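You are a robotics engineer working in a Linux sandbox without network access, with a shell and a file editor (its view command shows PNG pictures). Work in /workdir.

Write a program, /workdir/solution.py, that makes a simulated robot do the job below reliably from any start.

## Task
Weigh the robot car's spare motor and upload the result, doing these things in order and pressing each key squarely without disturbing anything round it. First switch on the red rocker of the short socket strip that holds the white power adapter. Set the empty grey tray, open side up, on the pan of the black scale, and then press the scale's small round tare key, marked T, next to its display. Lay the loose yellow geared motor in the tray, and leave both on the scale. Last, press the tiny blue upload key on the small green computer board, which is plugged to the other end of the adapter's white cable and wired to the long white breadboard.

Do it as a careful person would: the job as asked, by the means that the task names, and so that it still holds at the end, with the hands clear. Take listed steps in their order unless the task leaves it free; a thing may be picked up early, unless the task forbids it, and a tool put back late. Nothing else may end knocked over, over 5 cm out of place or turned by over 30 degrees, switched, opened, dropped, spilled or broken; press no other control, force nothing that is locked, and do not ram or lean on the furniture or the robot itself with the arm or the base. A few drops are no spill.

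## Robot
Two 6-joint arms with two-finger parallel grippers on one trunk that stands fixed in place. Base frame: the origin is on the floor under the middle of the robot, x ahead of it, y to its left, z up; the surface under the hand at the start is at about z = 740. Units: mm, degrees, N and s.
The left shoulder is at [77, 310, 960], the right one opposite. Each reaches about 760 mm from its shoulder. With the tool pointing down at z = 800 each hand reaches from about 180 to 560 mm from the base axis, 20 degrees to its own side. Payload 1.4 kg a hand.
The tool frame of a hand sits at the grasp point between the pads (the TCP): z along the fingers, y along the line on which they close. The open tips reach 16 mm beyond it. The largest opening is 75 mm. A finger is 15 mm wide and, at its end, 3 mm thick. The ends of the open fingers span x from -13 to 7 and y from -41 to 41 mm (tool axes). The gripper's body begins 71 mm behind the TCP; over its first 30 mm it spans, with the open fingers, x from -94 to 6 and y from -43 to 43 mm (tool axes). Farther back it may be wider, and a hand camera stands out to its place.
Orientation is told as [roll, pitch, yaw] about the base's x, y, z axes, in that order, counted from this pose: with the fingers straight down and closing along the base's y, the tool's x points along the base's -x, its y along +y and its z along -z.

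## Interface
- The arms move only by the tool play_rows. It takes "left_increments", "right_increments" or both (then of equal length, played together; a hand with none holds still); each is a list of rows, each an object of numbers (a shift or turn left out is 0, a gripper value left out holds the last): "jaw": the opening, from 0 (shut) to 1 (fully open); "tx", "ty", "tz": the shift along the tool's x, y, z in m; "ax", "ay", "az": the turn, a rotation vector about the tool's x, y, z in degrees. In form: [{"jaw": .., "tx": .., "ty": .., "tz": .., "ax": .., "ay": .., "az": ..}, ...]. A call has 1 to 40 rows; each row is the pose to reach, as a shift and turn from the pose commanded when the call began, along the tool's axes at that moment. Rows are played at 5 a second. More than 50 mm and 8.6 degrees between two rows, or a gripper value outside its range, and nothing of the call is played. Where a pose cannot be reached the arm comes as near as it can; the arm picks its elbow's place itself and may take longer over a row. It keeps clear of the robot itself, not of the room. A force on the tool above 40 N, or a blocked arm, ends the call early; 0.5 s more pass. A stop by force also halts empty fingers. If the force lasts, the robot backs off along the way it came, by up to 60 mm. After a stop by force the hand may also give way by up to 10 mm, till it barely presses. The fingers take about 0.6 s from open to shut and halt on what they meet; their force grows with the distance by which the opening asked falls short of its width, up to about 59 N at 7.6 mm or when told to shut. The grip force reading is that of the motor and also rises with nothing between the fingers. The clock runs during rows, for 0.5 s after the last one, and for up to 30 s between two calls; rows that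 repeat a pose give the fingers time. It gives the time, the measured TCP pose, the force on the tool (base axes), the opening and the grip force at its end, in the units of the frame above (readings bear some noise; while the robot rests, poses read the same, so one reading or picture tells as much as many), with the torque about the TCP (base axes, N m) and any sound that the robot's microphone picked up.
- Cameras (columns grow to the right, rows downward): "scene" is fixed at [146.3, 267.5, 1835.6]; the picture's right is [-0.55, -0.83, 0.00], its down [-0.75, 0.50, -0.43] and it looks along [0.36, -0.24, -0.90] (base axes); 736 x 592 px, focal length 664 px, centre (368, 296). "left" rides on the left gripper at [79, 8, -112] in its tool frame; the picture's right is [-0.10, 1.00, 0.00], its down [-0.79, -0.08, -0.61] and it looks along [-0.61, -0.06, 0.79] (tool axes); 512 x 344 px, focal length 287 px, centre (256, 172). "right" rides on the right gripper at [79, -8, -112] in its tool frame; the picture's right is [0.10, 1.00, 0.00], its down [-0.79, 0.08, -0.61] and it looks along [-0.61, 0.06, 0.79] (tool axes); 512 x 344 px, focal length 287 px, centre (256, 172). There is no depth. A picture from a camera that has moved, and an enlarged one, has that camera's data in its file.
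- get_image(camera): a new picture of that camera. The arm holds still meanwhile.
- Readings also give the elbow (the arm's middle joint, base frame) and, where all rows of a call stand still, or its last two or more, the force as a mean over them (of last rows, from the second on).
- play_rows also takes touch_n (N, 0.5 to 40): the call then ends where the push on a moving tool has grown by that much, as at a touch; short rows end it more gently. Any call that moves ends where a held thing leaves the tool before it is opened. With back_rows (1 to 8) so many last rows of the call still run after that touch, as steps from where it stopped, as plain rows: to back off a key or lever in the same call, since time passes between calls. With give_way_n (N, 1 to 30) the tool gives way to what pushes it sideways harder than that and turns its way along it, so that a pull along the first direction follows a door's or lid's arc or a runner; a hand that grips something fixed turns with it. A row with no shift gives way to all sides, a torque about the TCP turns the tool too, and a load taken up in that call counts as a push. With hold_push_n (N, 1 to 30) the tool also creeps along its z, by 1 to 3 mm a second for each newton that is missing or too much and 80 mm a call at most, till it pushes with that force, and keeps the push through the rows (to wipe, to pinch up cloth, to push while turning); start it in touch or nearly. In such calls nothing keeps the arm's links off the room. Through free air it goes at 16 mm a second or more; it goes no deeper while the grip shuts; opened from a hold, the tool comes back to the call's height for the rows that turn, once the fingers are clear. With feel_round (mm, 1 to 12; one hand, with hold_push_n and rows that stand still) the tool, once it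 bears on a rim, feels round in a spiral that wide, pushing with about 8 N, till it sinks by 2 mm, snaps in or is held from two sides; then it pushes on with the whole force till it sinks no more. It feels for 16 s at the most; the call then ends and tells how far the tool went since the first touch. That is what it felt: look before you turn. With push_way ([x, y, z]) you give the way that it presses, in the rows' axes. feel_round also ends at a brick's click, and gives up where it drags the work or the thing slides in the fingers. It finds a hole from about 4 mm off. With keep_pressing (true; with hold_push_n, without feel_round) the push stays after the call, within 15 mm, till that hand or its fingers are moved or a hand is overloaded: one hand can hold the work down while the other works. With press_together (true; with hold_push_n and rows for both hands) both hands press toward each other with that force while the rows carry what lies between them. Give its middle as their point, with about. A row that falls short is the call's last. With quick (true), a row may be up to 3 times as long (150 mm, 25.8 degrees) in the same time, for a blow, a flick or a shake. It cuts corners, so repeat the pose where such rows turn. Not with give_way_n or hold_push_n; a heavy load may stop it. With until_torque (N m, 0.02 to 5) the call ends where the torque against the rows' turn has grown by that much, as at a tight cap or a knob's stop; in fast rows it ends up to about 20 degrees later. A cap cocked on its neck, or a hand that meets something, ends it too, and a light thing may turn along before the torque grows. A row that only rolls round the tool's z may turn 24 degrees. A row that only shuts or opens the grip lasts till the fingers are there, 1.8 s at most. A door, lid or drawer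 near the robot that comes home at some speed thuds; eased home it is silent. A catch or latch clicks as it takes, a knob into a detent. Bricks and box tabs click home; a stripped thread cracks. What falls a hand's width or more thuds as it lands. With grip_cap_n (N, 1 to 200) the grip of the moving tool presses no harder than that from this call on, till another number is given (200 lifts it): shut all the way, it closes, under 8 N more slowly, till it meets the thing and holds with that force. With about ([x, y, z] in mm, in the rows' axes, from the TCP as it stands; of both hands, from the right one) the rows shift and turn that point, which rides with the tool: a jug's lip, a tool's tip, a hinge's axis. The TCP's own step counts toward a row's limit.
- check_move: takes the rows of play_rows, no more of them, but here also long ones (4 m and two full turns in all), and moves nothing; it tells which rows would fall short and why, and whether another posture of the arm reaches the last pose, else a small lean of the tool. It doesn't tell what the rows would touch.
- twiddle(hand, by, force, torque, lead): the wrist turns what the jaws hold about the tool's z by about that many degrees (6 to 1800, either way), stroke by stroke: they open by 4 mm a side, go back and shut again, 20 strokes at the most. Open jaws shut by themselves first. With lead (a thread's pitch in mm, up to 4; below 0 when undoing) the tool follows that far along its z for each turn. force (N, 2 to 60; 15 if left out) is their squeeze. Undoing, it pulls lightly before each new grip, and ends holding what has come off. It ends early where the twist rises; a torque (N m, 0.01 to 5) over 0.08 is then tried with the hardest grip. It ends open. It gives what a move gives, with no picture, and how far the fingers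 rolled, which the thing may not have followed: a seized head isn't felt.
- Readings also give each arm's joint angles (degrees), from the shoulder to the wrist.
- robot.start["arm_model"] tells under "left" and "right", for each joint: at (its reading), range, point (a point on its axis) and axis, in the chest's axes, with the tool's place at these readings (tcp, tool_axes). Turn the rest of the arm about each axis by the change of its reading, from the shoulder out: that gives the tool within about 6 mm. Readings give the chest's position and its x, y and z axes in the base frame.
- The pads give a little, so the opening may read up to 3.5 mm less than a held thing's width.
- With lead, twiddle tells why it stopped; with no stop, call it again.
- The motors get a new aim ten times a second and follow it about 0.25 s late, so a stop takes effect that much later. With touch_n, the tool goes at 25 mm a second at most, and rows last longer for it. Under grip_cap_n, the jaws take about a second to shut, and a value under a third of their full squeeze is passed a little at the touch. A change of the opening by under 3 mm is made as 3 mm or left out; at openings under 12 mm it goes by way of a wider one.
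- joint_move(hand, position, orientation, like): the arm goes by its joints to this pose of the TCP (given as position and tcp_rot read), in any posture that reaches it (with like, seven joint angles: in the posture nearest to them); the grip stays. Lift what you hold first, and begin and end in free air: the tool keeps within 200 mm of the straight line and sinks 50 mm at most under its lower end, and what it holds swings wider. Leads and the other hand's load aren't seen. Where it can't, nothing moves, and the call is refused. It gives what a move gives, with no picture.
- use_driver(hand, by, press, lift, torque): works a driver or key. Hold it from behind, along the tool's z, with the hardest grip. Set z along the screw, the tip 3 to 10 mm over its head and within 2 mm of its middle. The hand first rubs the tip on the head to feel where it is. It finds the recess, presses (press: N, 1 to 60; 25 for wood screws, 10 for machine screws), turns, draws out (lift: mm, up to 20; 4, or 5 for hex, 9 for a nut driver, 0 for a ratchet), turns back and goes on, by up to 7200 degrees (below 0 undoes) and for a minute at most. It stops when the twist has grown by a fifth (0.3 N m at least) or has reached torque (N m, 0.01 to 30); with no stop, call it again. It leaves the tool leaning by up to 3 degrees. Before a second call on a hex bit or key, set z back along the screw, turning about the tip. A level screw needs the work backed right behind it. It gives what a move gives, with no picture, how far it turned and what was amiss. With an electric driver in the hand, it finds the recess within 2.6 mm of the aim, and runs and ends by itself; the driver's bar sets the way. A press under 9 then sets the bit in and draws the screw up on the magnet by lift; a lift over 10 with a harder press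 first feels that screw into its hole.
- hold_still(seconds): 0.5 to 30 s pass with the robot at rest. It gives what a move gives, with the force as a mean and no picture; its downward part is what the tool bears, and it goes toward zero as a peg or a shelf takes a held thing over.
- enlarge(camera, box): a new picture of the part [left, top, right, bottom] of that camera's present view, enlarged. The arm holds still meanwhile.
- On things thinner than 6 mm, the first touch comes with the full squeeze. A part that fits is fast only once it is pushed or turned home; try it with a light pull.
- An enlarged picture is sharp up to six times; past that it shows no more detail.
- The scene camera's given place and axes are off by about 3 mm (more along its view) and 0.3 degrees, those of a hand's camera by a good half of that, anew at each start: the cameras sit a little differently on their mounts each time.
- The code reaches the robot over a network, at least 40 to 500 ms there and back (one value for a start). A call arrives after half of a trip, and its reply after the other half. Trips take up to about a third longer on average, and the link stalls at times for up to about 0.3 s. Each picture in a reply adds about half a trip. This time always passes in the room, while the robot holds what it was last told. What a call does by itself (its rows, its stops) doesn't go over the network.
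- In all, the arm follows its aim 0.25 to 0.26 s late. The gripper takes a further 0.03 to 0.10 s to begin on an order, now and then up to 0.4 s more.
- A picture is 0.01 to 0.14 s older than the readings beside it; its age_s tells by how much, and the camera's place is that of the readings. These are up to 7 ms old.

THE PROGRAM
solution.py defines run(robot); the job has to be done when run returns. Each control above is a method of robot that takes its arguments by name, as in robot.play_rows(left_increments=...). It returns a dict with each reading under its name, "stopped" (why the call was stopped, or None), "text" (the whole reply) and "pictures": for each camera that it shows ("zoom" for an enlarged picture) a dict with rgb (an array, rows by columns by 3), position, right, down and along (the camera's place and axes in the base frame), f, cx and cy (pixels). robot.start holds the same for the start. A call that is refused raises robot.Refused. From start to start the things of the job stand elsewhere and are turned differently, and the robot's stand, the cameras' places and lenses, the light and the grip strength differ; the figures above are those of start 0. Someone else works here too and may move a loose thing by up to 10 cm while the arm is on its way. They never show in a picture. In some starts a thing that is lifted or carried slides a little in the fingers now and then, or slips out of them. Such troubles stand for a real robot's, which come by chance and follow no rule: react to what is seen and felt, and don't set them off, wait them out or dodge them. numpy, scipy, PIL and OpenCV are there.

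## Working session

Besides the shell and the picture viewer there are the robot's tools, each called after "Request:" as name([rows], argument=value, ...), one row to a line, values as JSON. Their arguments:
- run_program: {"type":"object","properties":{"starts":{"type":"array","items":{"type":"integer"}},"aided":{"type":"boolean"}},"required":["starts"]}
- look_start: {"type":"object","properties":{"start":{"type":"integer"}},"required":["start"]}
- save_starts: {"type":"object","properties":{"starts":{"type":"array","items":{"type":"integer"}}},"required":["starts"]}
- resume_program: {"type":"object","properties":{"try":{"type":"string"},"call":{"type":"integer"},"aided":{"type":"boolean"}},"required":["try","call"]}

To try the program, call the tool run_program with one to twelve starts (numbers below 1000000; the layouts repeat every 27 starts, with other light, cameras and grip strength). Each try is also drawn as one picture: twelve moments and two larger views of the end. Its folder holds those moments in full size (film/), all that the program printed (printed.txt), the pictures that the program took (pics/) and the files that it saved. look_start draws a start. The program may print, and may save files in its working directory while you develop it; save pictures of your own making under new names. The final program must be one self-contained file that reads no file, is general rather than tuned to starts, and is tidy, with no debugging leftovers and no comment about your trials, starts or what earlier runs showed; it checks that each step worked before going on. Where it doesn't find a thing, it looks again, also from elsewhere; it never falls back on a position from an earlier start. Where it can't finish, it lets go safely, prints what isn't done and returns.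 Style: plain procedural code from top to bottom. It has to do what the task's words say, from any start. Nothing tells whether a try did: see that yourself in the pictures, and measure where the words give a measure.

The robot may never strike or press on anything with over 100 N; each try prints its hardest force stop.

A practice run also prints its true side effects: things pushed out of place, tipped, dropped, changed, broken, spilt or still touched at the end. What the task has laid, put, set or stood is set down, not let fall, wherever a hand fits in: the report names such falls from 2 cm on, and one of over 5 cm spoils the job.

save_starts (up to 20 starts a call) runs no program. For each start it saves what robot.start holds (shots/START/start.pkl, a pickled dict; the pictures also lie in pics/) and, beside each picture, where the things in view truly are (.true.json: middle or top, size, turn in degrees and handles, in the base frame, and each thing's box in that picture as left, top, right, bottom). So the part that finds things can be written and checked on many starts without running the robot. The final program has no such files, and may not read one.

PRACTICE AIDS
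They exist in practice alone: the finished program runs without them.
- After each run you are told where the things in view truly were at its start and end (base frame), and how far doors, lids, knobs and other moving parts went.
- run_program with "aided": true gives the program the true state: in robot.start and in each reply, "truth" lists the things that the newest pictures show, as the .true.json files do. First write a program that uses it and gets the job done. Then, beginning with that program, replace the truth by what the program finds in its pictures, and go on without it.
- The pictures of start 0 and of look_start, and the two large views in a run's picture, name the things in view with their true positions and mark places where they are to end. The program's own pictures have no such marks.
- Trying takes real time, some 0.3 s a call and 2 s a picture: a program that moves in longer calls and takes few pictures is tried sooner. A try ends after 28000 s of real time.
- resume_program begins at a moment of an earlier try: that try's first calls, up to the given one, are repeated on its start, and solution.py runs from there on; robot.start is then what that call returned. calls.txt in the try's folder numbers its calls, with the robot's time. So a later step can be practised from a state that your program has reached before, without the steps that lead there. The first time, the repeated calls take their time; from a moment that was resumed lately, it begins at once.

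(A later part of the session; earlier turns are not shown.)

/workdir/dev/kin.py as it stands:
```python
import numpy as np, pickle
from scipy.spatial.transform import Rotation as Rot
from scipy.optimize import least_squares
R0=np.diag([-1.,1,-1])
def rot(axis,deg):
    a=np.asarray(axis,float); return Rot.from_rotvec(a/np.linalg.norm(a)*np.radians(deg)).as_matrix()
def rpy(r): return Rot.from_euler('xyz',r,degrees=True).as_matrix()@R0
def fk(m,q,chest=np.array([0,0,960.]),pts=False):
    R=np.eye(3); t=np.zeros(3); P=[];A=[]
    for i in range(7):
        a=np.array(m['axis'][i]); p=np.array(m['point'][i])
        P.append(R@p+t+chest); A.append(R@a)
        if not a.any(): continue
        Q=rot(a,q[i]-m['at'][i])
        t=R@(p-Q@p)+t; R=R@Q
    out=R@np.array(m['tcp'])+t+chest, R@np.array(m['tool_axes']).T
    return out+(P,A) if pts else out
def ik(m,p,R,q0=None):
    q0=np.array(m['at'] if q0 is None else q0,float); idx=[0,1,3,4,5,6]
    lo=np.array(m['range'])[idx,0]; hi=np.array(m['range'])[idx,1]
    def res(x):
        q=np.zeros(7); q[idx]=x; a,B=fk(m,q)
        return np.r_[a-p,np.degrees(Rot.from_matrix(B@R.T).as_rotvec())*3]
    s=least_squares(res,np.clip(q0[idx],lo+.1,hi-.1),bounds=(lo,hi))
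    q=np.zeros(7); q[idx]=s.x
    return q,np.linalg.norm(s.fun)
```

```bash
cd /workdir; cat > solution.py <<'E'
import numpy as np, json, time
from scipy.spatial.transform import Rotation as Rot
R0=np.diag([-1.,1,-1])
def rot(axis,deg):
    a=np.asarray(axis,float); return Rot.from_rotvec(a/np.linalg.norm(a)*np.radians(deg)).as_matrix()
def to_rpy(R): return [float(v) for v in Rot.from_matrix(R@R0).as_euler('xyz',degrees=True)]
def proj(p,X):
    d=np.asarray(X,float)-p['position']
    z=d@p['along']
    return p['cx']+p['f']*(d@p['right'])/z, p['cy']+p['f']*(d@p['down'])/z
def show(tag,r):
    print('==',tag,[k for k in r if k not in('truth',)],list(r.get('pictures',{})))
    print(r['text'])
def run(robot):
    s=robot.start
    print([a for a in dir(robot) if not a.startswith('_')])
    t=time.time()
    r=robot.play_rows(right_increments=[{'jaw':0.0}],left_increments=[{'jaw':0.0}]); show('close',r)
    r=robot.get_image(camera='right'); show('img',r)
    r=robot.enlarge(camera='right',box=[206,90,306,190]); show('enl',r)
    r=robot.check_move(right_increments=[{'tx':-0.4}]); show('check',r)
    r=robot.joint_move(hand='right',position=[420,-100,900],orientation=[0,0,0]); show('jm',r)
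    R=rot([0,0,1],-90)@rot([0,1,0],-45)@R0
    r=robot.joint_move(hand='left',position=[420,0,900],orientation=to_rpy(R)); show('jm',r)
    r=robot.get_image(camera='left'); show('img',r)
    r=robot.get_image(camera='scene'); show('img',r)
    r=robot.play_rows(right_increments=[{'tz':0.01}]); show('mv',r)
    r=robot.play_rows(right_increments=[{'tz':-0.01}]); show('mv',r)
    r=robot.hold_still(seconds=0.5); show('hold',r)
E
```

```text
(no output)
```

Request:
run_program(starts=[4], aided=true)

```text
start 4: the program ran to its end; ended at 9 s after 11 calls; force stops 0; side effects: none; picture: runs/004_start4/film.png
truly, at the start (base frame, mm): short socket rail switch middle [619.0, 235.0, 784.0], turned to -12.0 degrees (shut -12.0, open 12.0); grey recycling tray middle [351.0, -79.0, 751.0], turned 12.0 degrees; kitchen scale pan top [540.0, -52.0, 758.0], turned 0.0 degrees; kitchen scale tare button middle [595.0, -156.0, 759.0], slid to -0.0 (shut 0.0, open 2.0); geared motor middle [404.0, -240.0, 751.0], turned 82.0 degrees; grey recycling tray floor top [351.0, -79.0, 742.0], turned 12.0 degrees; marker pen middle [430.0, -340.0, 749.0], turned -70.0 degrees; kitchen scale middle [540.0, -70.0, 749.0], turned 0.0 degrees
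truly, at the end (base frame, mm): short socket rail switch middle [619.0, 235.0, 784.0], turned to -12.0 degrees (shut -12.0, open 12.0); grey recycling tray middle [351.0, -79.0, 751.0], turned 12.0 degrees; kitchen scale pan top [540.0, -52.0, 758.0], turned 0.0 degrees; kitchen scale tare button middle [595.0, -156.0, 759.0], slid to -0.0 (shut 0.0, open 2.0); geared motor middle [404.0, -240.0, 751.0], turned 82.0 degrees; grey recycling tray floor top [351.0, -79.0, 742.0], turned 12.0 degrees; kitchen scale middle [540.0, -70.0, 749.0], turned 0.0 degrees; pen pot middle [570.0, 140.0, 789.0], turned -90.0 degrees; marker pen middle [430.0, -340.0, 749.0], turned -70.0 degrees; indicator light middle [689.0, -207.0, 760.0], turned -54.0 degrees; jumper wire middle [702.0, -227.0, 781.0]; jumper wire middle [696.0, -239.0, 774.0]; computer power plug middle [651.0, -288.0, 744.0], turned -54.0 degrees; white power cable middle [724.0, -47.0, 754.0]; jumper wire middle [721.0, -273.0, 810.0]; jumper wire middle [742.0, -244.0, 812.0]
truly, parts that move: short socket rail switch turns from -12 (shut) to 12 (open) degrees: -12 at the start, -12 to -12 on the way, -12 at the end; kitchen scale tare button slides from 0 (shut) to 2 (open) mm: -0 at the start, -0 to -0 on the way, -0 at the end
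, 65.7, 71.5, 89.8, 26.6]
right_elbow: [238.1, -211.2, 1155.0]
right joints allow a turn about the tool's z of: [90.0, -150.0]
chest position: [-0.1, 0.0, 960.1]
chest axes: [[1.0, 0.0, 0.0], [0.0, 1.0, 0.0], [0.0, 0.0, 1.0]]
== mv ['stopped', 'text', 'time_s', 'left_position', 'left_tcp_rot', 'left_force', 'left_torque', 'left_opening', 'left_finger_force', 'left_joint angles', 'left_elbow', 'right_position', 'right_tcp_rot', 'right_force', 'right_torque', 'right_opening', 'right_finger_force', 'right_joint angles', 'right_elbow', "right joints allow a turn about the tool's z of", 'chest position', 'chest axes', 'pictures'] []
time_s: 8.0
left_position: [421.5, -2.9, 906.7]
left_tcp_rot: [1.4, -45.3, -90.8]
left_force: [-1.7, 1.1, 1.6]
left_torque: [-0.03, -0.07, 0.04]
left_opening: 0.0
left_finger_force: 43.7
left_joint angles: [31.0, 27.5, 0.0, 93.3, 30.8, 53.0, -49.6]
left_elbow: [182.0, 227.0, 1194.0]
right_position: [417.4, -99.0, 899.0]
right_tcp_rot: [0.0, 0.4, -0.1]
right_force: [-4.2, -1.5, -3.1]
right_torque: [0.03, -0.03, -0.02]
right_opening: 0.0
right_finger_force: 43.0
right_joint angles: [26.5, 42.5, 0.0, 64.8, 73.1, 89.8, 26.6]
right_elbow: [238.1, -211.2, 1155.0]
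right joints allow a turn about the tool's z of: [90.0, -80.0]
chest position: [-0.1, 0.0, 960.1]
chest axes: [[1.0, 0.0, 0.0], [0.0, 1.0, 0.0], [0.0, 0.0, 1.0]]
== hold ['stopped', 'text', 'time_s', 'left_position', 'left_tcp_rot', 'left_force', 'left_mean force', 'left_torque', 'left_opening', 'left_finger_force', 'left_joint angles', 'left_elbow', 'right_position', 'right_tcp_rot', 'right_force', 'right_mean force', 'right_torque', 'right_opening', 'right_finger_force', 'right_joint angles', 'right_elbow', 'chest position', 'chest axes', 'pictures'] []
time_s: 9.3
left_position: [421.6, -2.8, 906.6]
left_tcp_rot: [1.4, -45.3, -90.8]
left_force: [-1.9, -0.6, 1.1]
left_mean force: [-1.66, 0.0, 0.49]
left_torque: [0.0, -0.02, 0.04]
left_opening: 0.0
left_finger_force: 42.7
left_joint angles: [31.0, 27.6, 0.0, 93.3, 30.8, 53.0, -49.6]
left_elbow: [182.0, 227.0, 1194.0]
right_position: [417.5, -99.0, 899.0]
right_tcp_rot: [0.0, 0.4, -0.1]
right_force: [-3.2, -1.1, -0.3]
right_mean force: [-3.31, -1.34, -1.32]
right_torque: [0.06, -0.01, -0.02]
right_opening: 0.0
right_finger_force: 42.5
right_joint angles: [26.5, 42.5, 0.0, 64.8, 73.0, 89.8, 26.6]
right_elbow: [238.1, -211.2, 1155.0]
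chest position: [-0.1, 0.0, 960.1]
chest axes: [[1.0, 0.0, 0.0], [0.0, 1.0, 0.0], [0.0, 0.0, 1.0]]
```

```bash
cd /workdir; cat runs/004_start4/calls.txt; grep -v '^chest\|_elbow\|_torque' runs/004_start4/printed.txt | sed 's/^\(== [a-z]*\).*\] \(\[.*\]\)$/\1 \2/' | head -100 | cut -c1-400; ls runs/004_start4/pics; cat > dev/mont.py <<'E'
import sys
from PIL import Image, ImageDraw
out=sys.argv[1]; n=int(sys.argv[2]); fs=sys.argv[3:]
ims=[Image.open(f).convert('RGB') for f in fs]
w=max(i.width for i in ims); h=max(i.height for i in ims)
W=Image.new('RGB',(w*n,h*((len(ims)+n-1)//n)))
for i,im in enumerate(ims):
    ImageDraw.Draw(im).text((3,3),fs[i].split('/')[-1] if len(fs[i].split('/'))<3 else fs[i].split('/')[-3]+'/'+fs[i].split('/')[-1],fill=(255,0,255)); W.paste(im,((i%n)*w,(i//n)*h))
if W.width>2000: W=W.resize((2000,W.height*2000//W.width),Image.LANCZOS)
W.save(out)
E
python3 dev/mont.py dev/a.png 2 $(ls runs/004_start4/pics/*.png | grep -v 000_)
```

```text
1 1.3 s play_rows
2 1.5 s get_image
3 1.9 s enlarge
4 2.3 s check_move
5 3.6 s joint_move
6 5.3 s joint_move
7 5.6 s get_image
8 6.0 s get_image
9 7.1 s play_rows
10 8.0 s play_rows
11 9.3 s hold_still
['Refused', 'start']
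time_s: 1.3
left_position: [275.9, 440.2, 1011.5]
left_tcp_rot: [0.5, 0.3, 0.0]
left_force: [1.0, -0.1, -0.3]
left_mean force: [-0.32, 0.08, 0.16]
left_opening: 0.0
left_finger_force: 43.0
left_joint angles: [-28.0, 5.4, 0.0, 91.8, 82.8, 90.6, -28.0]
right_position: [302.4, -139.4, 1014.8]
right_tcp_rot: [0.4, 0.0, 0.1]
right_force: [-0.1, -0.3, -0.5]
right_mean force: [-0.02, -0.06, 0.0]
right_opening: 0.0
right_finger_force: 43.6
right_joint angles: [29.1, 12.7, 0.0, 82.5, 84.6, 89.6, 29.0]
left joints allow a turn about the tool's z of: [90.0, -150.0]
right joints allow a turn about the tool's z of: [90.0, -150.0]
== img ['right']
taken
== enl ['zoom']
3.44 times; it has an f, cx and cy of its own
== check []
right hand would fall short: row 1 (row 1: joint 4 at its end (1 is at the shoulder); short by 349.0 mm and 0.0 degrees; no clear posture reaches the last pose from here)
time_s: 3.6
left_position: [275.9, 440.3, 1011.5]
left_tcp_rot: [0.5, 0.3, 0.0]
left_force: [-1.0, 0.1, -0.7]
left_opening: 0.0
left_finger_force: 43.3
left_joint angles: [-28.0, 5.4, 0.0, 91.8, 82.8, 90.6, -28.0]
right_position: [416.0, -99.6, 898.4]
right_tcp_rot: [-0.1, 0.7, 0.0]
right_force: [-5.3, -1.5, -2.1]
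right_opening: 0.0
right_finger_force: 43.2
right_joint angles: [26.5, 42.5, 0.0, 65.0, 73.2, 89.8, 26.6]
time_s: 5.3
left_position: [421.8, -2.9, 906.8]
left_tcp_rot: [1.5, -45.3, -90.8]
left_force: [-4.1, 0.9, 1.0]
left_opening: 0.0
left_finger_force: 43.4
left_joint angles: [31.0, 27.5, 0.0, 93.3, 30.8, 53.0, -49.6]
right_position: [418.7, -98.4, 900.9]
right_tcp_rot: [0.2, 0.1, -0.1]
right_force: [-1.1, 0.8, -1.1]
right_opening: 0.0
right_finger_force: 43.2
right_joint angles: [26.5, 42.5, 0.0, 64.3, 73.2, 89.8, 26.6]
== img ['left']
taken
== img ['scene']
taken
time_s: 7.1
left_position: [421.5, -2.9, 906.7]
left_tcp_rot: [1.5, -45.3, -90.8]
left_force: [-1.6, -0.1, 0.0]
left_opening: 0.0
left_finger_force: 42.7
left_joint angles: [31.0, 27.5, 0.0, 93.3, 30.8, 53.0, -49.6]
right_position: [419.4, -97.7, 894.6]
right_tcp_rot: [0.3, -0.2, -0.1]
right_force: [1.4, 1.2, 1.6]
right_opening: 0.0
right_finger_force: 42.6
right_joint angles: [26.5, 42.5, 0.0, 65.7, 71.5, 89.8, 26.6]
right joints allow a turn about the tool's z of: [90.0, -150.0]
time_s: 8.0
left_position: [421.5, -2.9, 906.7]
left_tcp_rot: [1.4, -45.3, -90.8]
left_force: [-1.7, 1.1, 1.6]
left_opening: 0.0
left_finger_force: 43.7
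left_joint angles: [31.0, 27.5, 0.0, 93.3, 30.8, 53.0, -49.6]
right_position: [417.4, -99.0, 899.0]
right_tcp_rot: [0.0, 0.4, -0.1]
right_force: [-4.2, -1.5, -3.1]
right_opening: 0.0
right_finger_force: 43.0
right_joint angles: [26.5, 42.5, 0.0, 64.8, 73.1, 89.8, 26.6]
right joints allow a turn about the tool's z of: [90.0, -80.0]
time_s: 9.3
left_position: [421.6, -2.8, 906.6]
left_tcp_rot: [1.4, -45.3, -90.8]
left_force: [-1.9, -0.6, 1.1]
left_mean force: [-1.66, 0.0, 0.49]
left_opening: 0.0
left_finger_force: 42.7
left_joint angles: [31.0, 27.6, 0.0, 93.3, 30.8, 53.0, -49.6]
right_position: [417.5, -99.0, 899.0]
right_tcp_rot: [0.0, 0.4, -0.1]
right_force: [-3.2, -1.1, -0.3]
right_mean force: [-3.31, -1.34, -1.32]
right_opening: 0.0
right_finger_force: 42.5
right_joint angles: [26.5, 42.5, 0.0, 64.8, 73.0, 89.8, 26.6]
000_left.json
000_left.png
000_right.json
000_right.png
000_scene.json
000_scene.png
002_right.json
002_right.png
003_zoom.json
003_zoom.png
008_left.json
008_left.png
009_scene.json
009_scene.png
```

View /workdir/dev/a.png

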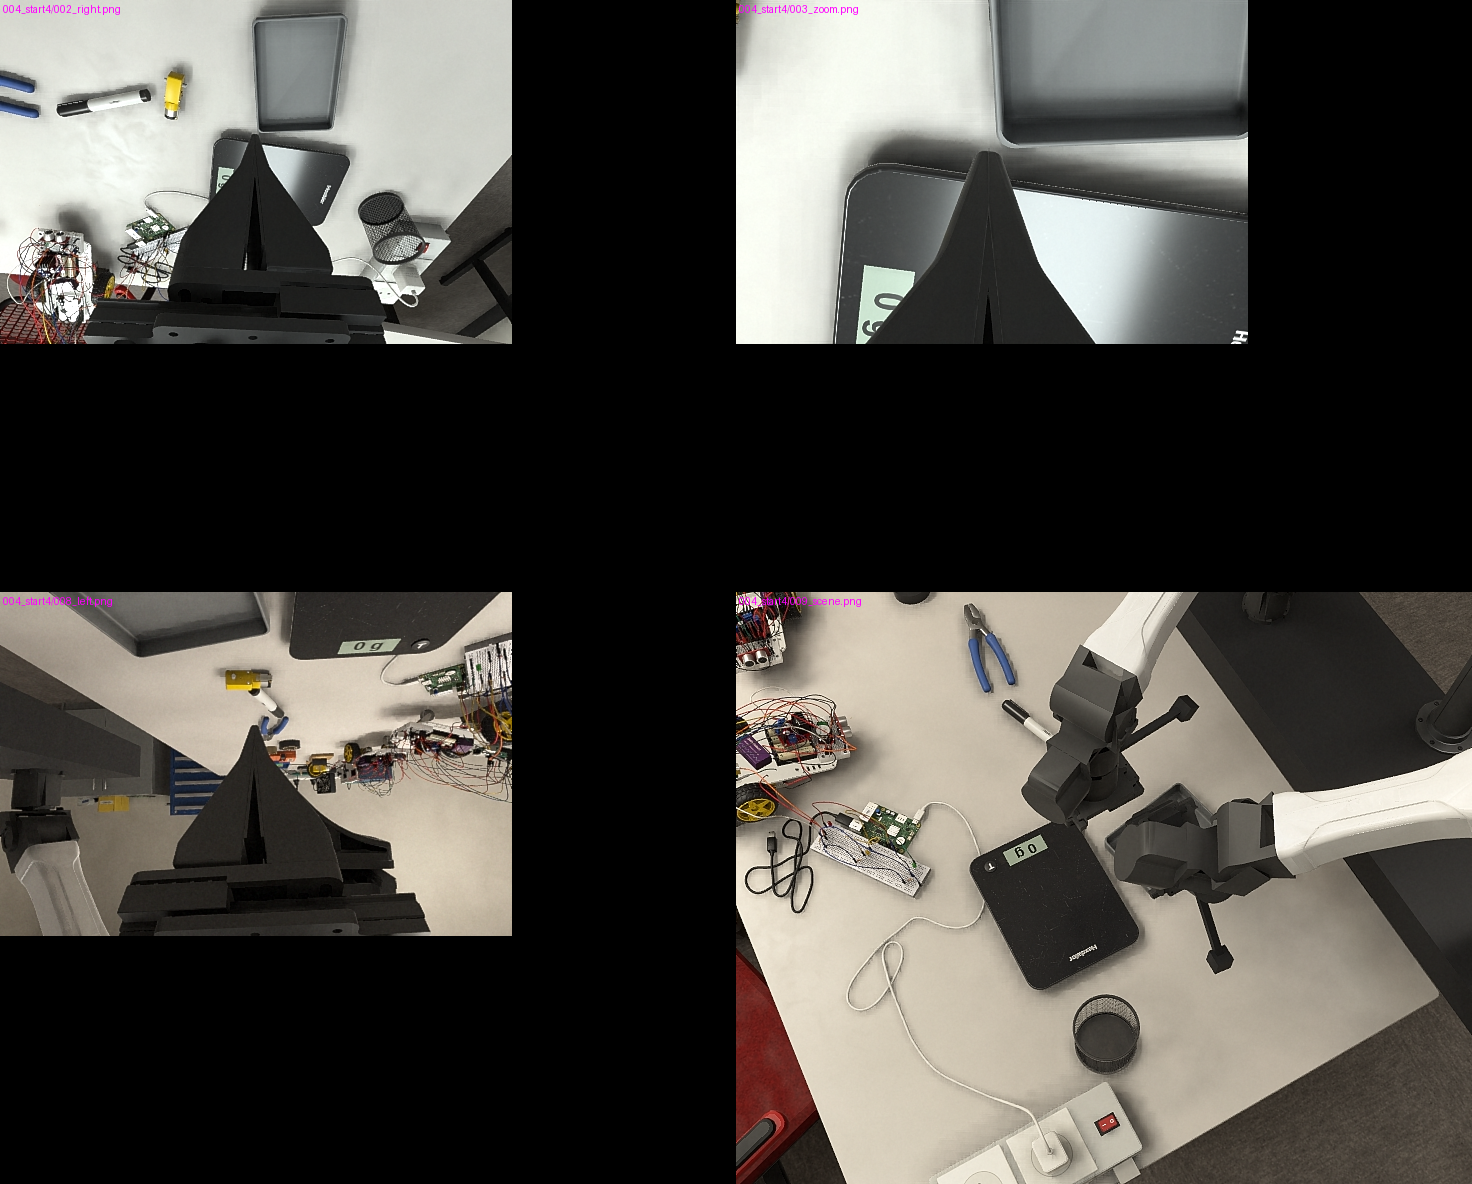

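```bash
cd /workdir; cat > solution.py <<'E'
import numpy as np, json, time, pickle
from scipy.spatial.transform import Rotation as Rot
R0=np.diag([-1.,1,-1])
def rot(axis,deg):
    a=np.asarray(axis,float); return Rot.from_rotvec(a/np.linalg.norm(a)*np.radians(deg)).as_matrix()
def to_rpy(R): return [float(v) for v in Rot.from_matrix(R@R0).as_euler('xyz',degrees=True)]
def rpy(r): return Rot.from_euler('xyz',r,degrees=True).as_matrix()@R0
def proj(p,X):
    d=np.asarray(X,float)-p['position']
    z=d@p['along']
    return p['cx']+p['f']*(d@p['right'])/z, p['cy']+p['f']*(d@p['down'])/z
def run(robot):
    s=robot.start; sc=s['pictures']['scene']
    r=robot.play_rows(right_increments=[{'jaw':0.0}])
    for roll in (0,90,-90,45):
        R=rot([0,0,1],20)@rot([0,1,0],-80)@rot([0,0,1],roll)@R0
        r=robot.joint_move(hand='right',position=[620,-80,1000],orientation=to_rpy(R))
        print(r['right_position'],r['right_tcp_rot'],r['right_joint angles'])
        u,v=proj(sc,r['right_position'])
        robot.enlarge(camera='scene',box=[int(u-55),int(v-55),int(u+55),int(v+55)])
    robot.enlarge(camera='right',box=[226,114,286,154])
    r=robot.play_rows(right_increments=[{'jaw':0.3}])
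    robot.enlarge(camera='scene',box=[int(u-55),int(v-55),int(u+55),int(v+55)])
    r=robot.play_rows(right_increments=[{'jaw':0.0}])
    R=rot([0,1,0],-32)@rot([0,0,1],90)@R0
    p=np.array([660,-300,900.])
    r=robot.joint_move(hand='right',position=list(p),orientation=to_rpy(R))
    log=[(p.copy(),R,r['right_position'],r['right_tcp_rot'],r['right_joint angles'],r['right_force'],r['right_torque'])]
    steps=[(0,0,-4)]*6+[(0,0,4)]*6+[(4,0,0)]*5+[(-4,0,0)]*5+[(0,3,0)]*5+[(0,-3,0)]*5
    for d in steps:
        t=R.T@np.array(d)/1000; p=p+d
        r=robot.play_rows(right_increments=[dict(tx=t[0],ty=t[1],tz=t[2])])
        log.append((p.copy(),R,r['right_position'],r['right_tcp_rot'],r['right_joint angles'],r['right_force'],r['right_torque']))
    pickle.dump(log,open('log.pkl','wb'))
E
```

```text
(no output)
```

Request:
run_program(starts=[4])

```text
start 4: the program ran to its end; ended at 46 s after 46 calls; force stops 0; side effects: none; picture: runs/005_start4/film.png
truly, at the start (base frame, mm): short socket rail switch middle [619.0, 235.0, 784.0], turned to -12.0 degrees (shut -12.0, open 12.0); grey recycling tray middle [351.0, -79.0, 751.0], turned 12.0 degrees; kitchen scale pan top [540.0, -52.0, 758.0], turned 0.0 degrees; kitchen scale tare button middle [595.0, -156.0, 759.0], slid to -0.0 (shut 0.0, open 2.0); geared motor middle [404.0, -240.0, 751.0], turned 82.0 degrees; grey recycling tray floor top [351.0, -79.0, 742.0], turned 12.0 degrees; marker pen middle [430.0, -340.0, 749.0], turned -70.0 degrees; kitchen scale middle [540.0, -70.0, 749.0], turned 0.0 degrees
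truly, at the end (base frame, mm): short socket rail switch middle [619.0, 235.0, 784.0], turned to -12.0 degrees (shut -12.0, open 12.0); grey recycling tray middle [351.0, -79.0, 751.0], turned 12.0 degrees; kitchen scale pan top [540.0, -52.0, 758.0], turned 0.0 degrees; kitchen scale tare button middle [595.0, -156.0, 759.0], slid to -0.0 (shut 0.0, open 2.0); geared motor middle [404.0, -240.0, 751.0], turned 82.0 degrees; grey recycling tray floor top [351.0, -79.0, 742.0], turned 12.0 degrees; upload button middle [702.0, -319.0, 751.0], slid to -0.0 (shut 0.0, open 1.0); jumper wire middle [721.0, -273.0, 810.0]; jumper wire middle [741.0, -302.0, 800.0]; jumper wire middle [736.0, -255.0, 802.0]; jumper wire middle [742.0, -244.0, 812.0]; jumper wire middle [696.0, -239.0, 774.0]; jumper wire middle [702.0, -227.0, 781.0]; jumper wire middle [755.0, -226.0, 815.0]; computer power plug middle [651.0, -288.0, 744.0], turned -54.0 degrees; single-board computer middle [701.0, -293.0, 750.0], turned -54.0 degrees
truly, parts that move: short socket rail switch turns from -12 (shut) to 12 (open) degrees: -12 at the start, -12 to -12 on the way, -12 at the end; kitchen scale tare button slides from 0 (shut) to 2 (open) mm: -0 at the start, -0 to -0 on the way, -0 at the end; upload button slides from 0 (shut) to 1 (open) mm: -0 at the start, -0 to -0 on the way, -0 at the end
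[619.6, -77.1, 1010.5] [2.0, -81.0, 18.6] [22.1, 27.4, 0.0, 100.4, -28.8, 91.5, 0.6]
[621.1, -80.7, 1008.6] [-80.6, -0.3, 110.2] [27.5, 31.3, 0.0, 105.4, -37.3, 97.2, -88.5]
[620.5, -78.5, 1000.1] [79.9, -0.1, -70.1] [16.4, 31.6, 0.0, 106.5, -38.0, 86.6, 89.3]
[620.2, -81.9, 988.7] [-74.8, -44.2, 99.4] [25.7, 30.3, 0.0, 102.8, -32.2, 95.5, -43.7]
```

```bash
cd /workdir; ls runs/005_start4; python3 dev/mont.py dev/a.png 3 $(ls runs/005_start4/pics/*.png | grep -v 000_); cat > dev/t2.py <<'E'
from kin import *
np.set_printoptions(precision=1,suppress=True,linewidth=200)
s=pickle.load(open('../shots/4/start.pkl','rb')); M=s['arm_model']['right']
log=pickle.load(open('../runs/005_start4/log.pkl','rb'))
for p,R,pm,rm,q,F,T in log:
    qc,e=ik(M,p,R,q); pf,Rf=fk(M,q)
    print(p,np.array(pm)-p,pf-pm,np.array(q)[[0,1,3,4,5,6]],np.round((qc-q)[[0,1,3,4,5,6]],2).tolist(),F)
E
cd dev; python3 t2.py
```

```text
calls.txt
film
film.png
log.pkl
pics
printed.txt
solution.py
[ 660. -300.  900.] [-0.4 -3.9  4.1] [ 0.1 -0.3 -0.1] [  4.6  49.7  59.6  38.2  92.9 -85.6] [0.32, 0.75, -0.77, 0.62, -0.3, -0.23] [1.7, -0.4, 0.0]
[ 660. -300.  896.] [-0.1 -3.5  7.6] [0.1 0.4 0.6] [  4.7  49.7  59.6  38.1  92.9 -85.6] [0.22, 0.88, -0.08, -0.1, -0.3, -0.23] [-0.9, 0.4, 1.9]
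[ 660. -300.  892.] [ 0.4 -3.5  9.4] [-0.3 -0.6  0. ] [  4.6  49.7  60.3  37.3  92.9 -85.7] [0.32, 1.02, -0.12, -0.1, -0.3, -0.13] [2.4, 0.0, 1.9]
[ 660. -300.  888.] [-0.3 -3.3  9.8] [ 0.3  0.2 -0.2] [  4.7  49.8  61.   36.5  92.9 -85.7] [0.22, 1.07, -0.19, -0.08, -0.3, -0.13] [-0.9, 0.4, 2.2]
[ 660. -300.  884.] [ 0.7 -3.   9.1] [-0.3 -0.1 -0.3] [  4.7  50.2  61.3  35.9  92.9 -85.6] [0.22, 0.85, 0.11, -0.26, -0.3, -0.23] [0.2, -0.7, 1.4]
[ 660. -300.  880.] [ 0.8 -3.2  9.2] [-0.3  0.1 -0.5] [  4.7  50.4  61.9  35.1  92.9 -85.7] [0.22, 0.83, 0.1, -0.23, -0.3, -0.13] [-0.4, 0.7, 2.1]
[ 660. -300.  876.] [ 0.7 -3.1  9.3] [0.1 0.1 0.6] [  4.7  50.5  62.4  34.4  92.9 -85.7] [0.22, 0.93, 0.16, -0.29, -0.3, -0.13] [-0.2, 0.5, 1.7]
[ 660. -300.  880.] [ 0.7 -3.1  5.5] [0.1 0.1 0.4] [  4.7  50.5  62.4  34.4  92.9 -85.7] [0.22, 0.73, -0.4, 0.47, -0.3, -0.13] [-2.0, 0.7, 0.8]
[ 660. -300.  884.] [-0.9 -3.   0.9] [-0.  -0.2  0.4] [  4.7  50.5  62.3  35.   92.9 -85.7] [0.22, 0.55, -0.89, 0.64, -0.3, -0.13] [-6.5, -0.3, -1.5]
[ 660. -300.  888.] [-1.3 -2.9 -1.2] [ 0.  -0.3  0.2] [  4.7  50.5  61.8  35.7  92.9 -85.7] [0.22, 0.37, -0.99, 0.72, -0.3, -0.13] [-5.1, -1.1, -1.9]
[ 660. -300.  892.] [-0.3 -3.1 -1. ] [-0.1 -0.  -0.3] [  4.7  50.5  61.   36.4  92.9 -85.7] [0.22, 0.22, -0.82, 0.8, -0.3, -0.13] [1.9, 0.6, -0.8]
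[ 660. -300.  896.] [-0.9 -2.6 -2.7] [ 0.1 -0.6  0.1] [  4.7  50.5  60.3  37.3  92.9 -85.7] [0.22, 0.08, -0.78, 0.7, -0.3, -0.13] [-0.5, -0.3, -2.6]
[ 660. -300.  900.] [-0.1 -2.6 -2.5] [-0.2 -0.5  0.2] [  4.7  50.5  59.3  38.3  92.9 -85.7] [0.22, -0.05, -0.47, 0.52, -0.3, -0.13] [-4.8, 0.2, -1.2]
[ 664. -300.  900.] [ 0.5 -2.4  7.7] [ 0.1 -0.  -0.1] [  4.7  50.6  57.4  39.   92.8 -85.7] [0.18, 1.09, -0.82, 0.83, -0.22, -0.17] [-8.2, 0.5, -1.1]
[ 668. -300.  900.] [-0.5 -2.2  4.5] [0.3 0.  0.5] [  4.7  52.   55.3  40.   92.8 -85.7] [0.14, 0.99, -1.1, 0.9, -0.24, -0.2] [-9.5, -0.4, -2.2]
[ 672. -300.  900.] [-0.2 -2.4  6. ] [-0.1  0.5 -0.1] [  4.7  53.3  52.7  41.3  92.8 -85.7] [0.1, 1.05, -1.01, 0.75, -0.26, -0.23] [-14.4, -0.4, -1.8]
[ 676. -300.  900.] [-0.6 -1.6  5.9] [-0.   0.  -0.4] [  4.7  54.6  50.4  42.3  92.8 -85.7] [0.07, 1.2, -1.41, 1.0, -0.28, -0.26] [-10.8, -1.3, -0.7]
[ 680. -300.  900.] [-0.6 -1.5  5.8] [-0.   0.3 -0.3] [  4.7  56.1  47.6  43.6  92.8 -85.7] [0.03, 1.26, -1.52, 1.05, -0.29, -0.29] [-12.1, -2.0, -1.5]
[ 676. -300.  900.] [-0.7 -1.8 -3.3] [-0.1  0.2 -0.1] [  4.7  55.9  49.5  42.9  92.8 -85.7] [0.07, -0.1, -0.51, 0.4, -0.28, -0.26] [11.2, 1.6, 1.0]
[ 672. -300.  900.] [ -2.4  -2.1 -11.4] [ 0.1  0.1 -0.1] [  4.7  55.3  52.   42.   92.8 -85.7] [0.1, -0.95, -0.31, 0.05, -0.26, -0.23] [9.8, 0.2, 0.5]
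[ 668. -300.  900.] [-0.8 -2.  -8.6] [-0.1 -0.2 -0.5] [  4.7  54.   54.   41.   92.8 -85.7] [0.14, -1.01, 0.2, -0.1, -0.24, -0.2] [11.4, 0.3, 0.4]
[ 664. -300.  900.] [-1.6 -2.3 -8.2] [ 0.2 -0.3  0.2] [  4.7  52.5  56.5  40.   92.8 -85.7] [0.18, -0.81, 0.08, -0.17, -0.22, -0.17] [8.6, -0.3, 1.3]
[ 660. -300.  900.] [-1.9 -3.3 -9.3] [-0.1  0.3  0.1] [  4.7  51.2  59.1  38.8  92.8 -85.7] [0.22, -0.75, -0.27, 0.02, -0.2, -0.13] [-1.4, -0.3, -1.2]
[ 660. -297.  900.] [-2.2 -3.9 -8.9] [ 0.1 -0.3 -0.2] [  4.9  51.2  59.1  38.8  92.9 -85.6] [0.35, -0.66, -0.42, 0.1, -0.12, 0.05] [-0.9, 0.5, 0.1]
[ 660. -294.  900.] [-2.  -3.6 -9. ] [-0.1  0.6 -0.1] [  5.3  51.2  59.1  38.8  92.9 -85.6] [0.28, -0.57, -0.59, 0.19, 0.06, 0.33] [-1.7, -1.0, -1.4]
[ 660. -291.  900.] [-2.  -2.3 -8.7] [-0.3 -0.6 -0.5] [  5.6  51.2  59.1  38.8  92.9 -85.3] [0.31, -0.48, -0.77, 0.29, 0.23, 0.32] [-7.6, -1.8, -2.4]
[ 660. -288.  900.] [-1.5 -2.  -7.6] [-0.3  0.4 -0.5] [  6.   51.2  58.9  38.8  92.9 -85. ] [0.25, -0.37, -0.76, 0.39, 0.41, 0.3] [-1.9, -0.6, -1.7]
[ 660. -285.  900.] [-1.  -1.6 -5.8] [ 0.2 -0.1 -0.3] [  6.3  51.2  58.6  38.8  93.  -84.8] [0.28, -0.26, -0.66, 0.5, 0.48, 0.38] [-3.3, -0.8, -1.4]
[ 660. -288.  900.] [-0.8  0.4 -5.8] [ 0.1 -0.1 -0.3] [  6.2  51.2  58.6  38.8  93.  -84.8] [0.05, -0.37, -0.46, 0.39, 0.31, 0.1] [-2.5, -0.9, -1.0]
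[ 660. -291.  900.] [-1.   1.4 -5.5] [ 0.4 -0.2  0.4] [  6.   51.1  58.6  38.8  93.  -84.8] [-0.09, -0.38, -0.27, 0.29, 0.13, -0.18] [0.0, 0.2, -0.6]
[ 660. -294.  900.] [-0.7  1.6 -5.5] [ 0.3 -0.2  0.4] [  5.7  51.1  58.6  38.8  92.9 -85. ] [-0.12, -0.47, -0.09, 0.19, 0.06, -0.27] [3.0, 1.2, -0.2]
[ 660. -297.  900.] [-1.2  1.7 -6.4] [0.5 0.5 0.2] [  5.5  51.1  58.8  38.7  92.9 -85.1] [-0.25, -0.56, -0.12, 0.2, -0.12, -0.45] [6.8, 1.4, 0.2]
[ 660. -300.  900.] [-2.3  1.6 -8.3] [0.3 0.4 0.7] [  5.2  51.   59.2  38.7  92.9 -85.4] [-0.28, -0.55, -0.37, 0.12, -0.3, -0.43] [8.6, 1.9, 0.5]
```

View /workdir/dev/a.png

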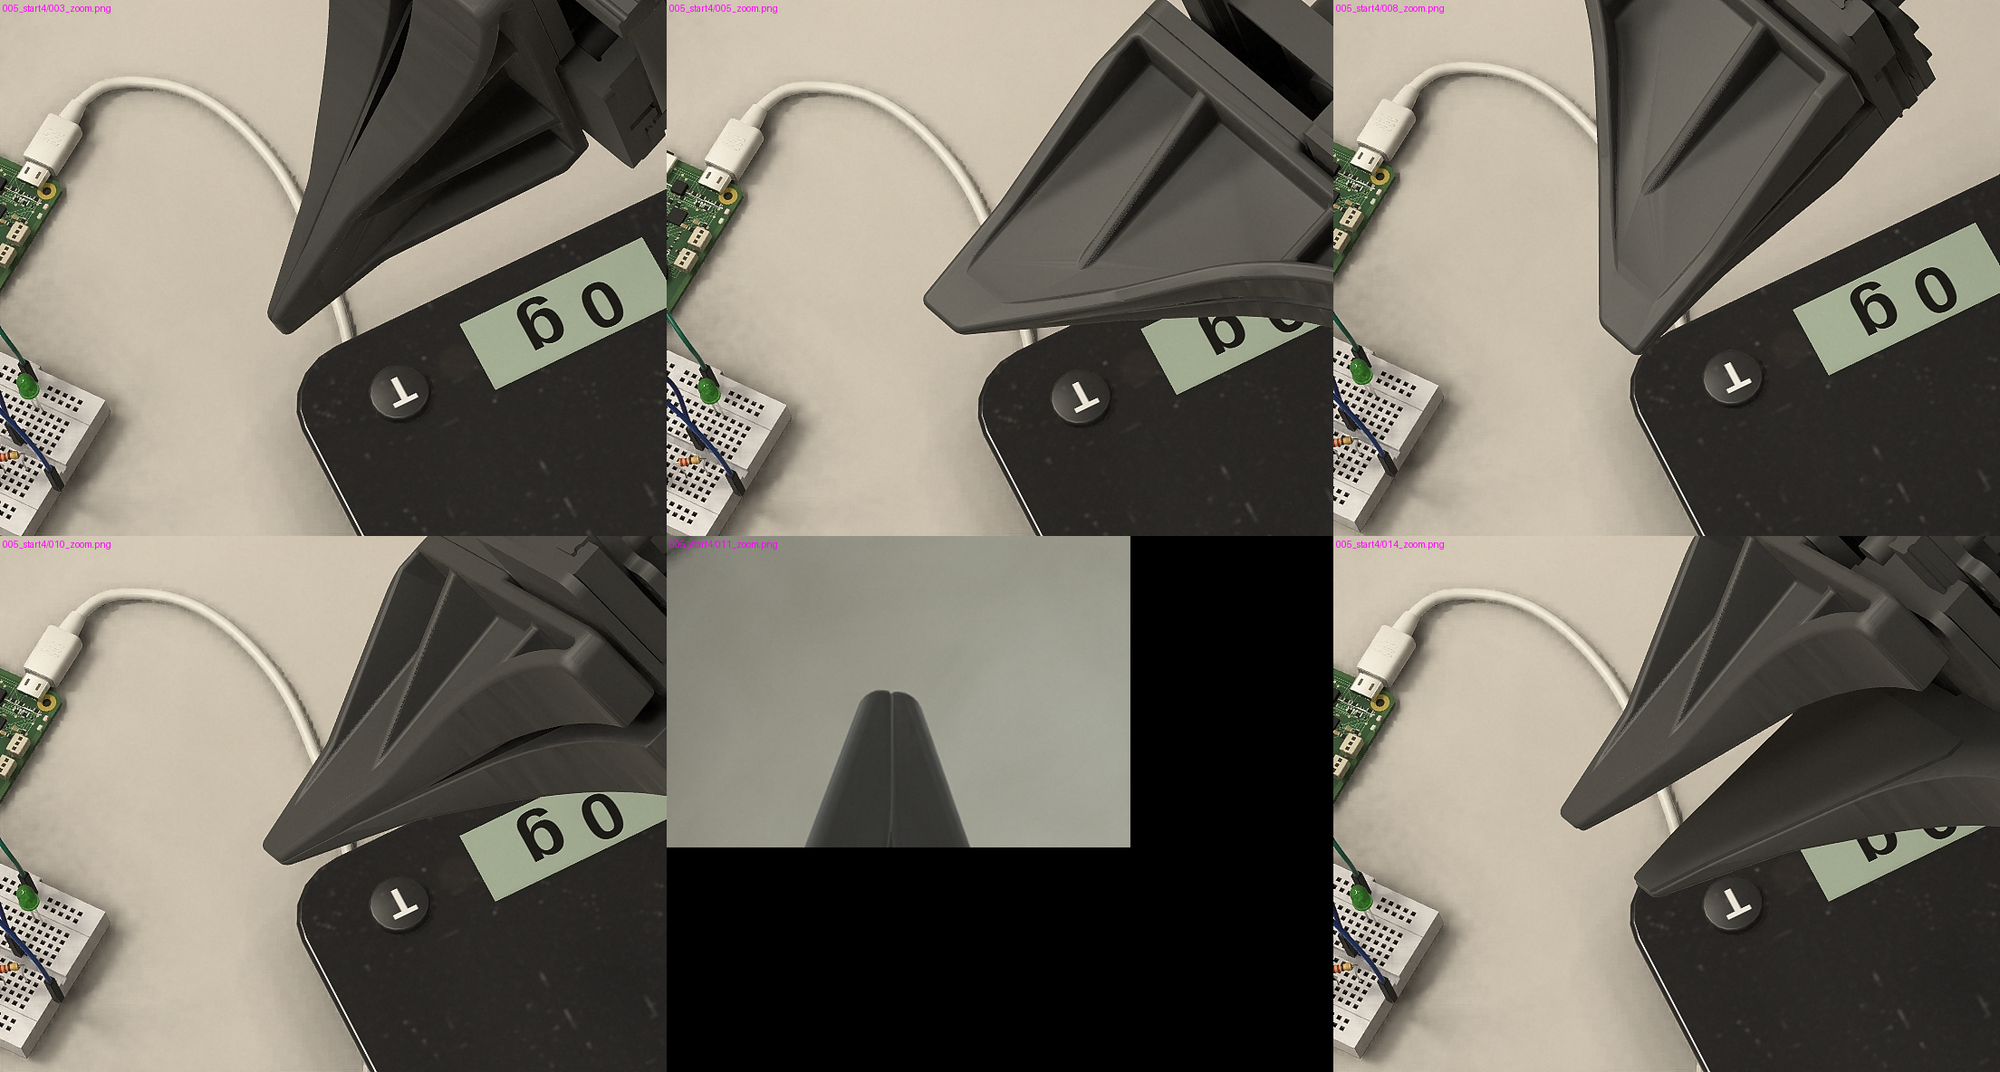

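```bash
cd /workdir; cat > dev/util.py <<'E'
import numpy as np, json, cv2
from PIL import Image
def load(f):
    p={k:(np.array(v) if isinstance(v,list) else v) for k,v in json.load(open(f.replace('.png','.json'))).items()}
    p['rgb']=np.array(Image.open(f).convert('RGB')); return p
def proj(p,X):
    d=np.asarray(X,float)-p['position']; z=d@p['along']
    return np.stack([p['cx']+p['f']*(d@p['right'])/z, p['cy']+p['f']*(d@p['down'])/z],-1)
def onplane(p,uv,z):
    uv=np.asarray(uv,float)
    d=p['along']+((uv[...,:1]-p['cx'])*p['right']+(uv[...,1:]-p['cy'])*p['down'])/p['f']
    return p['position']+d*((z-p['position'][2])/d[...,2:])
def ortho(p,c,half,res,yaw=0,grid=0):
    n=int(2*half/res); a=(np.arange(n)-n/2+.5)*res
    U,V=np.meshgrid(a,-a); cs,sn=np.cos(np.radians(yaw)),np.sin(np.radians(yaw))
    X=np.stack([c[0]+cs*U-sn*V,c[1]+sn*U+cs*V,np.full_like(U,c[2])],-1)
    uv=(proj(p,X)-.5).astype(np.float32)
    im=cv2.remap(p['rgb'],uv[...,0],uv[...,1],cv2.INTER_CUBIC)
    if grid:
        for k in np.arange(-(half//grid)*grid,half+.01,grid):
            for l in np.arange(-(half//grid)*grid,half+.01,grid):
                cv2.circle(im,(int(n/2+k/res),int(n/2+l/res)),2 if k or l else 3,(255,0,255),-1)
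    return im
def save(f,ims,n=3):
    h=max(i.shape[0] for i in ims); w=max(i.shape[1] for i in ims)
    W=np.zeros((h*((len(ims)+n-1)//n),w*n,3),np.uint8)
    for i,im in enumerate(ims):
        if im.ndim==2: im=np.dstack([im]*3)
        W[(i//n)*h:(i//n)*h+im.shape[0],(i%n)*w:(i%n)*w+im.shape[1]]=im
    I=Image.fromarray(W)
    if I.width>2000: I=I.resize((2000,I.height*2000//I.width),Image.LANCZOS)
    I.save(f)
E
cat > dev/t3.py <<'E'
from util import *
d='../runs/003_start4/pics/'
save('a.png',[ortho(load(d+'001_zoom.png'),[702,-319,756],30,.1,-54,5),ortho(load(d+'003_zoom.png'),[620,235,785],30,.1,0,5),ortho(load(d+'004_zoom.png'),[595,-156,761],30,.1,0,5),
ortho(load(d+'004_zoom.png'),[550,-156,758],60,.2,0,10),ortho(load(d+'005_zoom.png'),[404,-240,762],60,.2,82,10),ortho(load(d+'001_zoom.png'),[701,-293,744],60,.2,-54,10)])
E
cd dev; python3 t3.py
```

```text
(no output)
```

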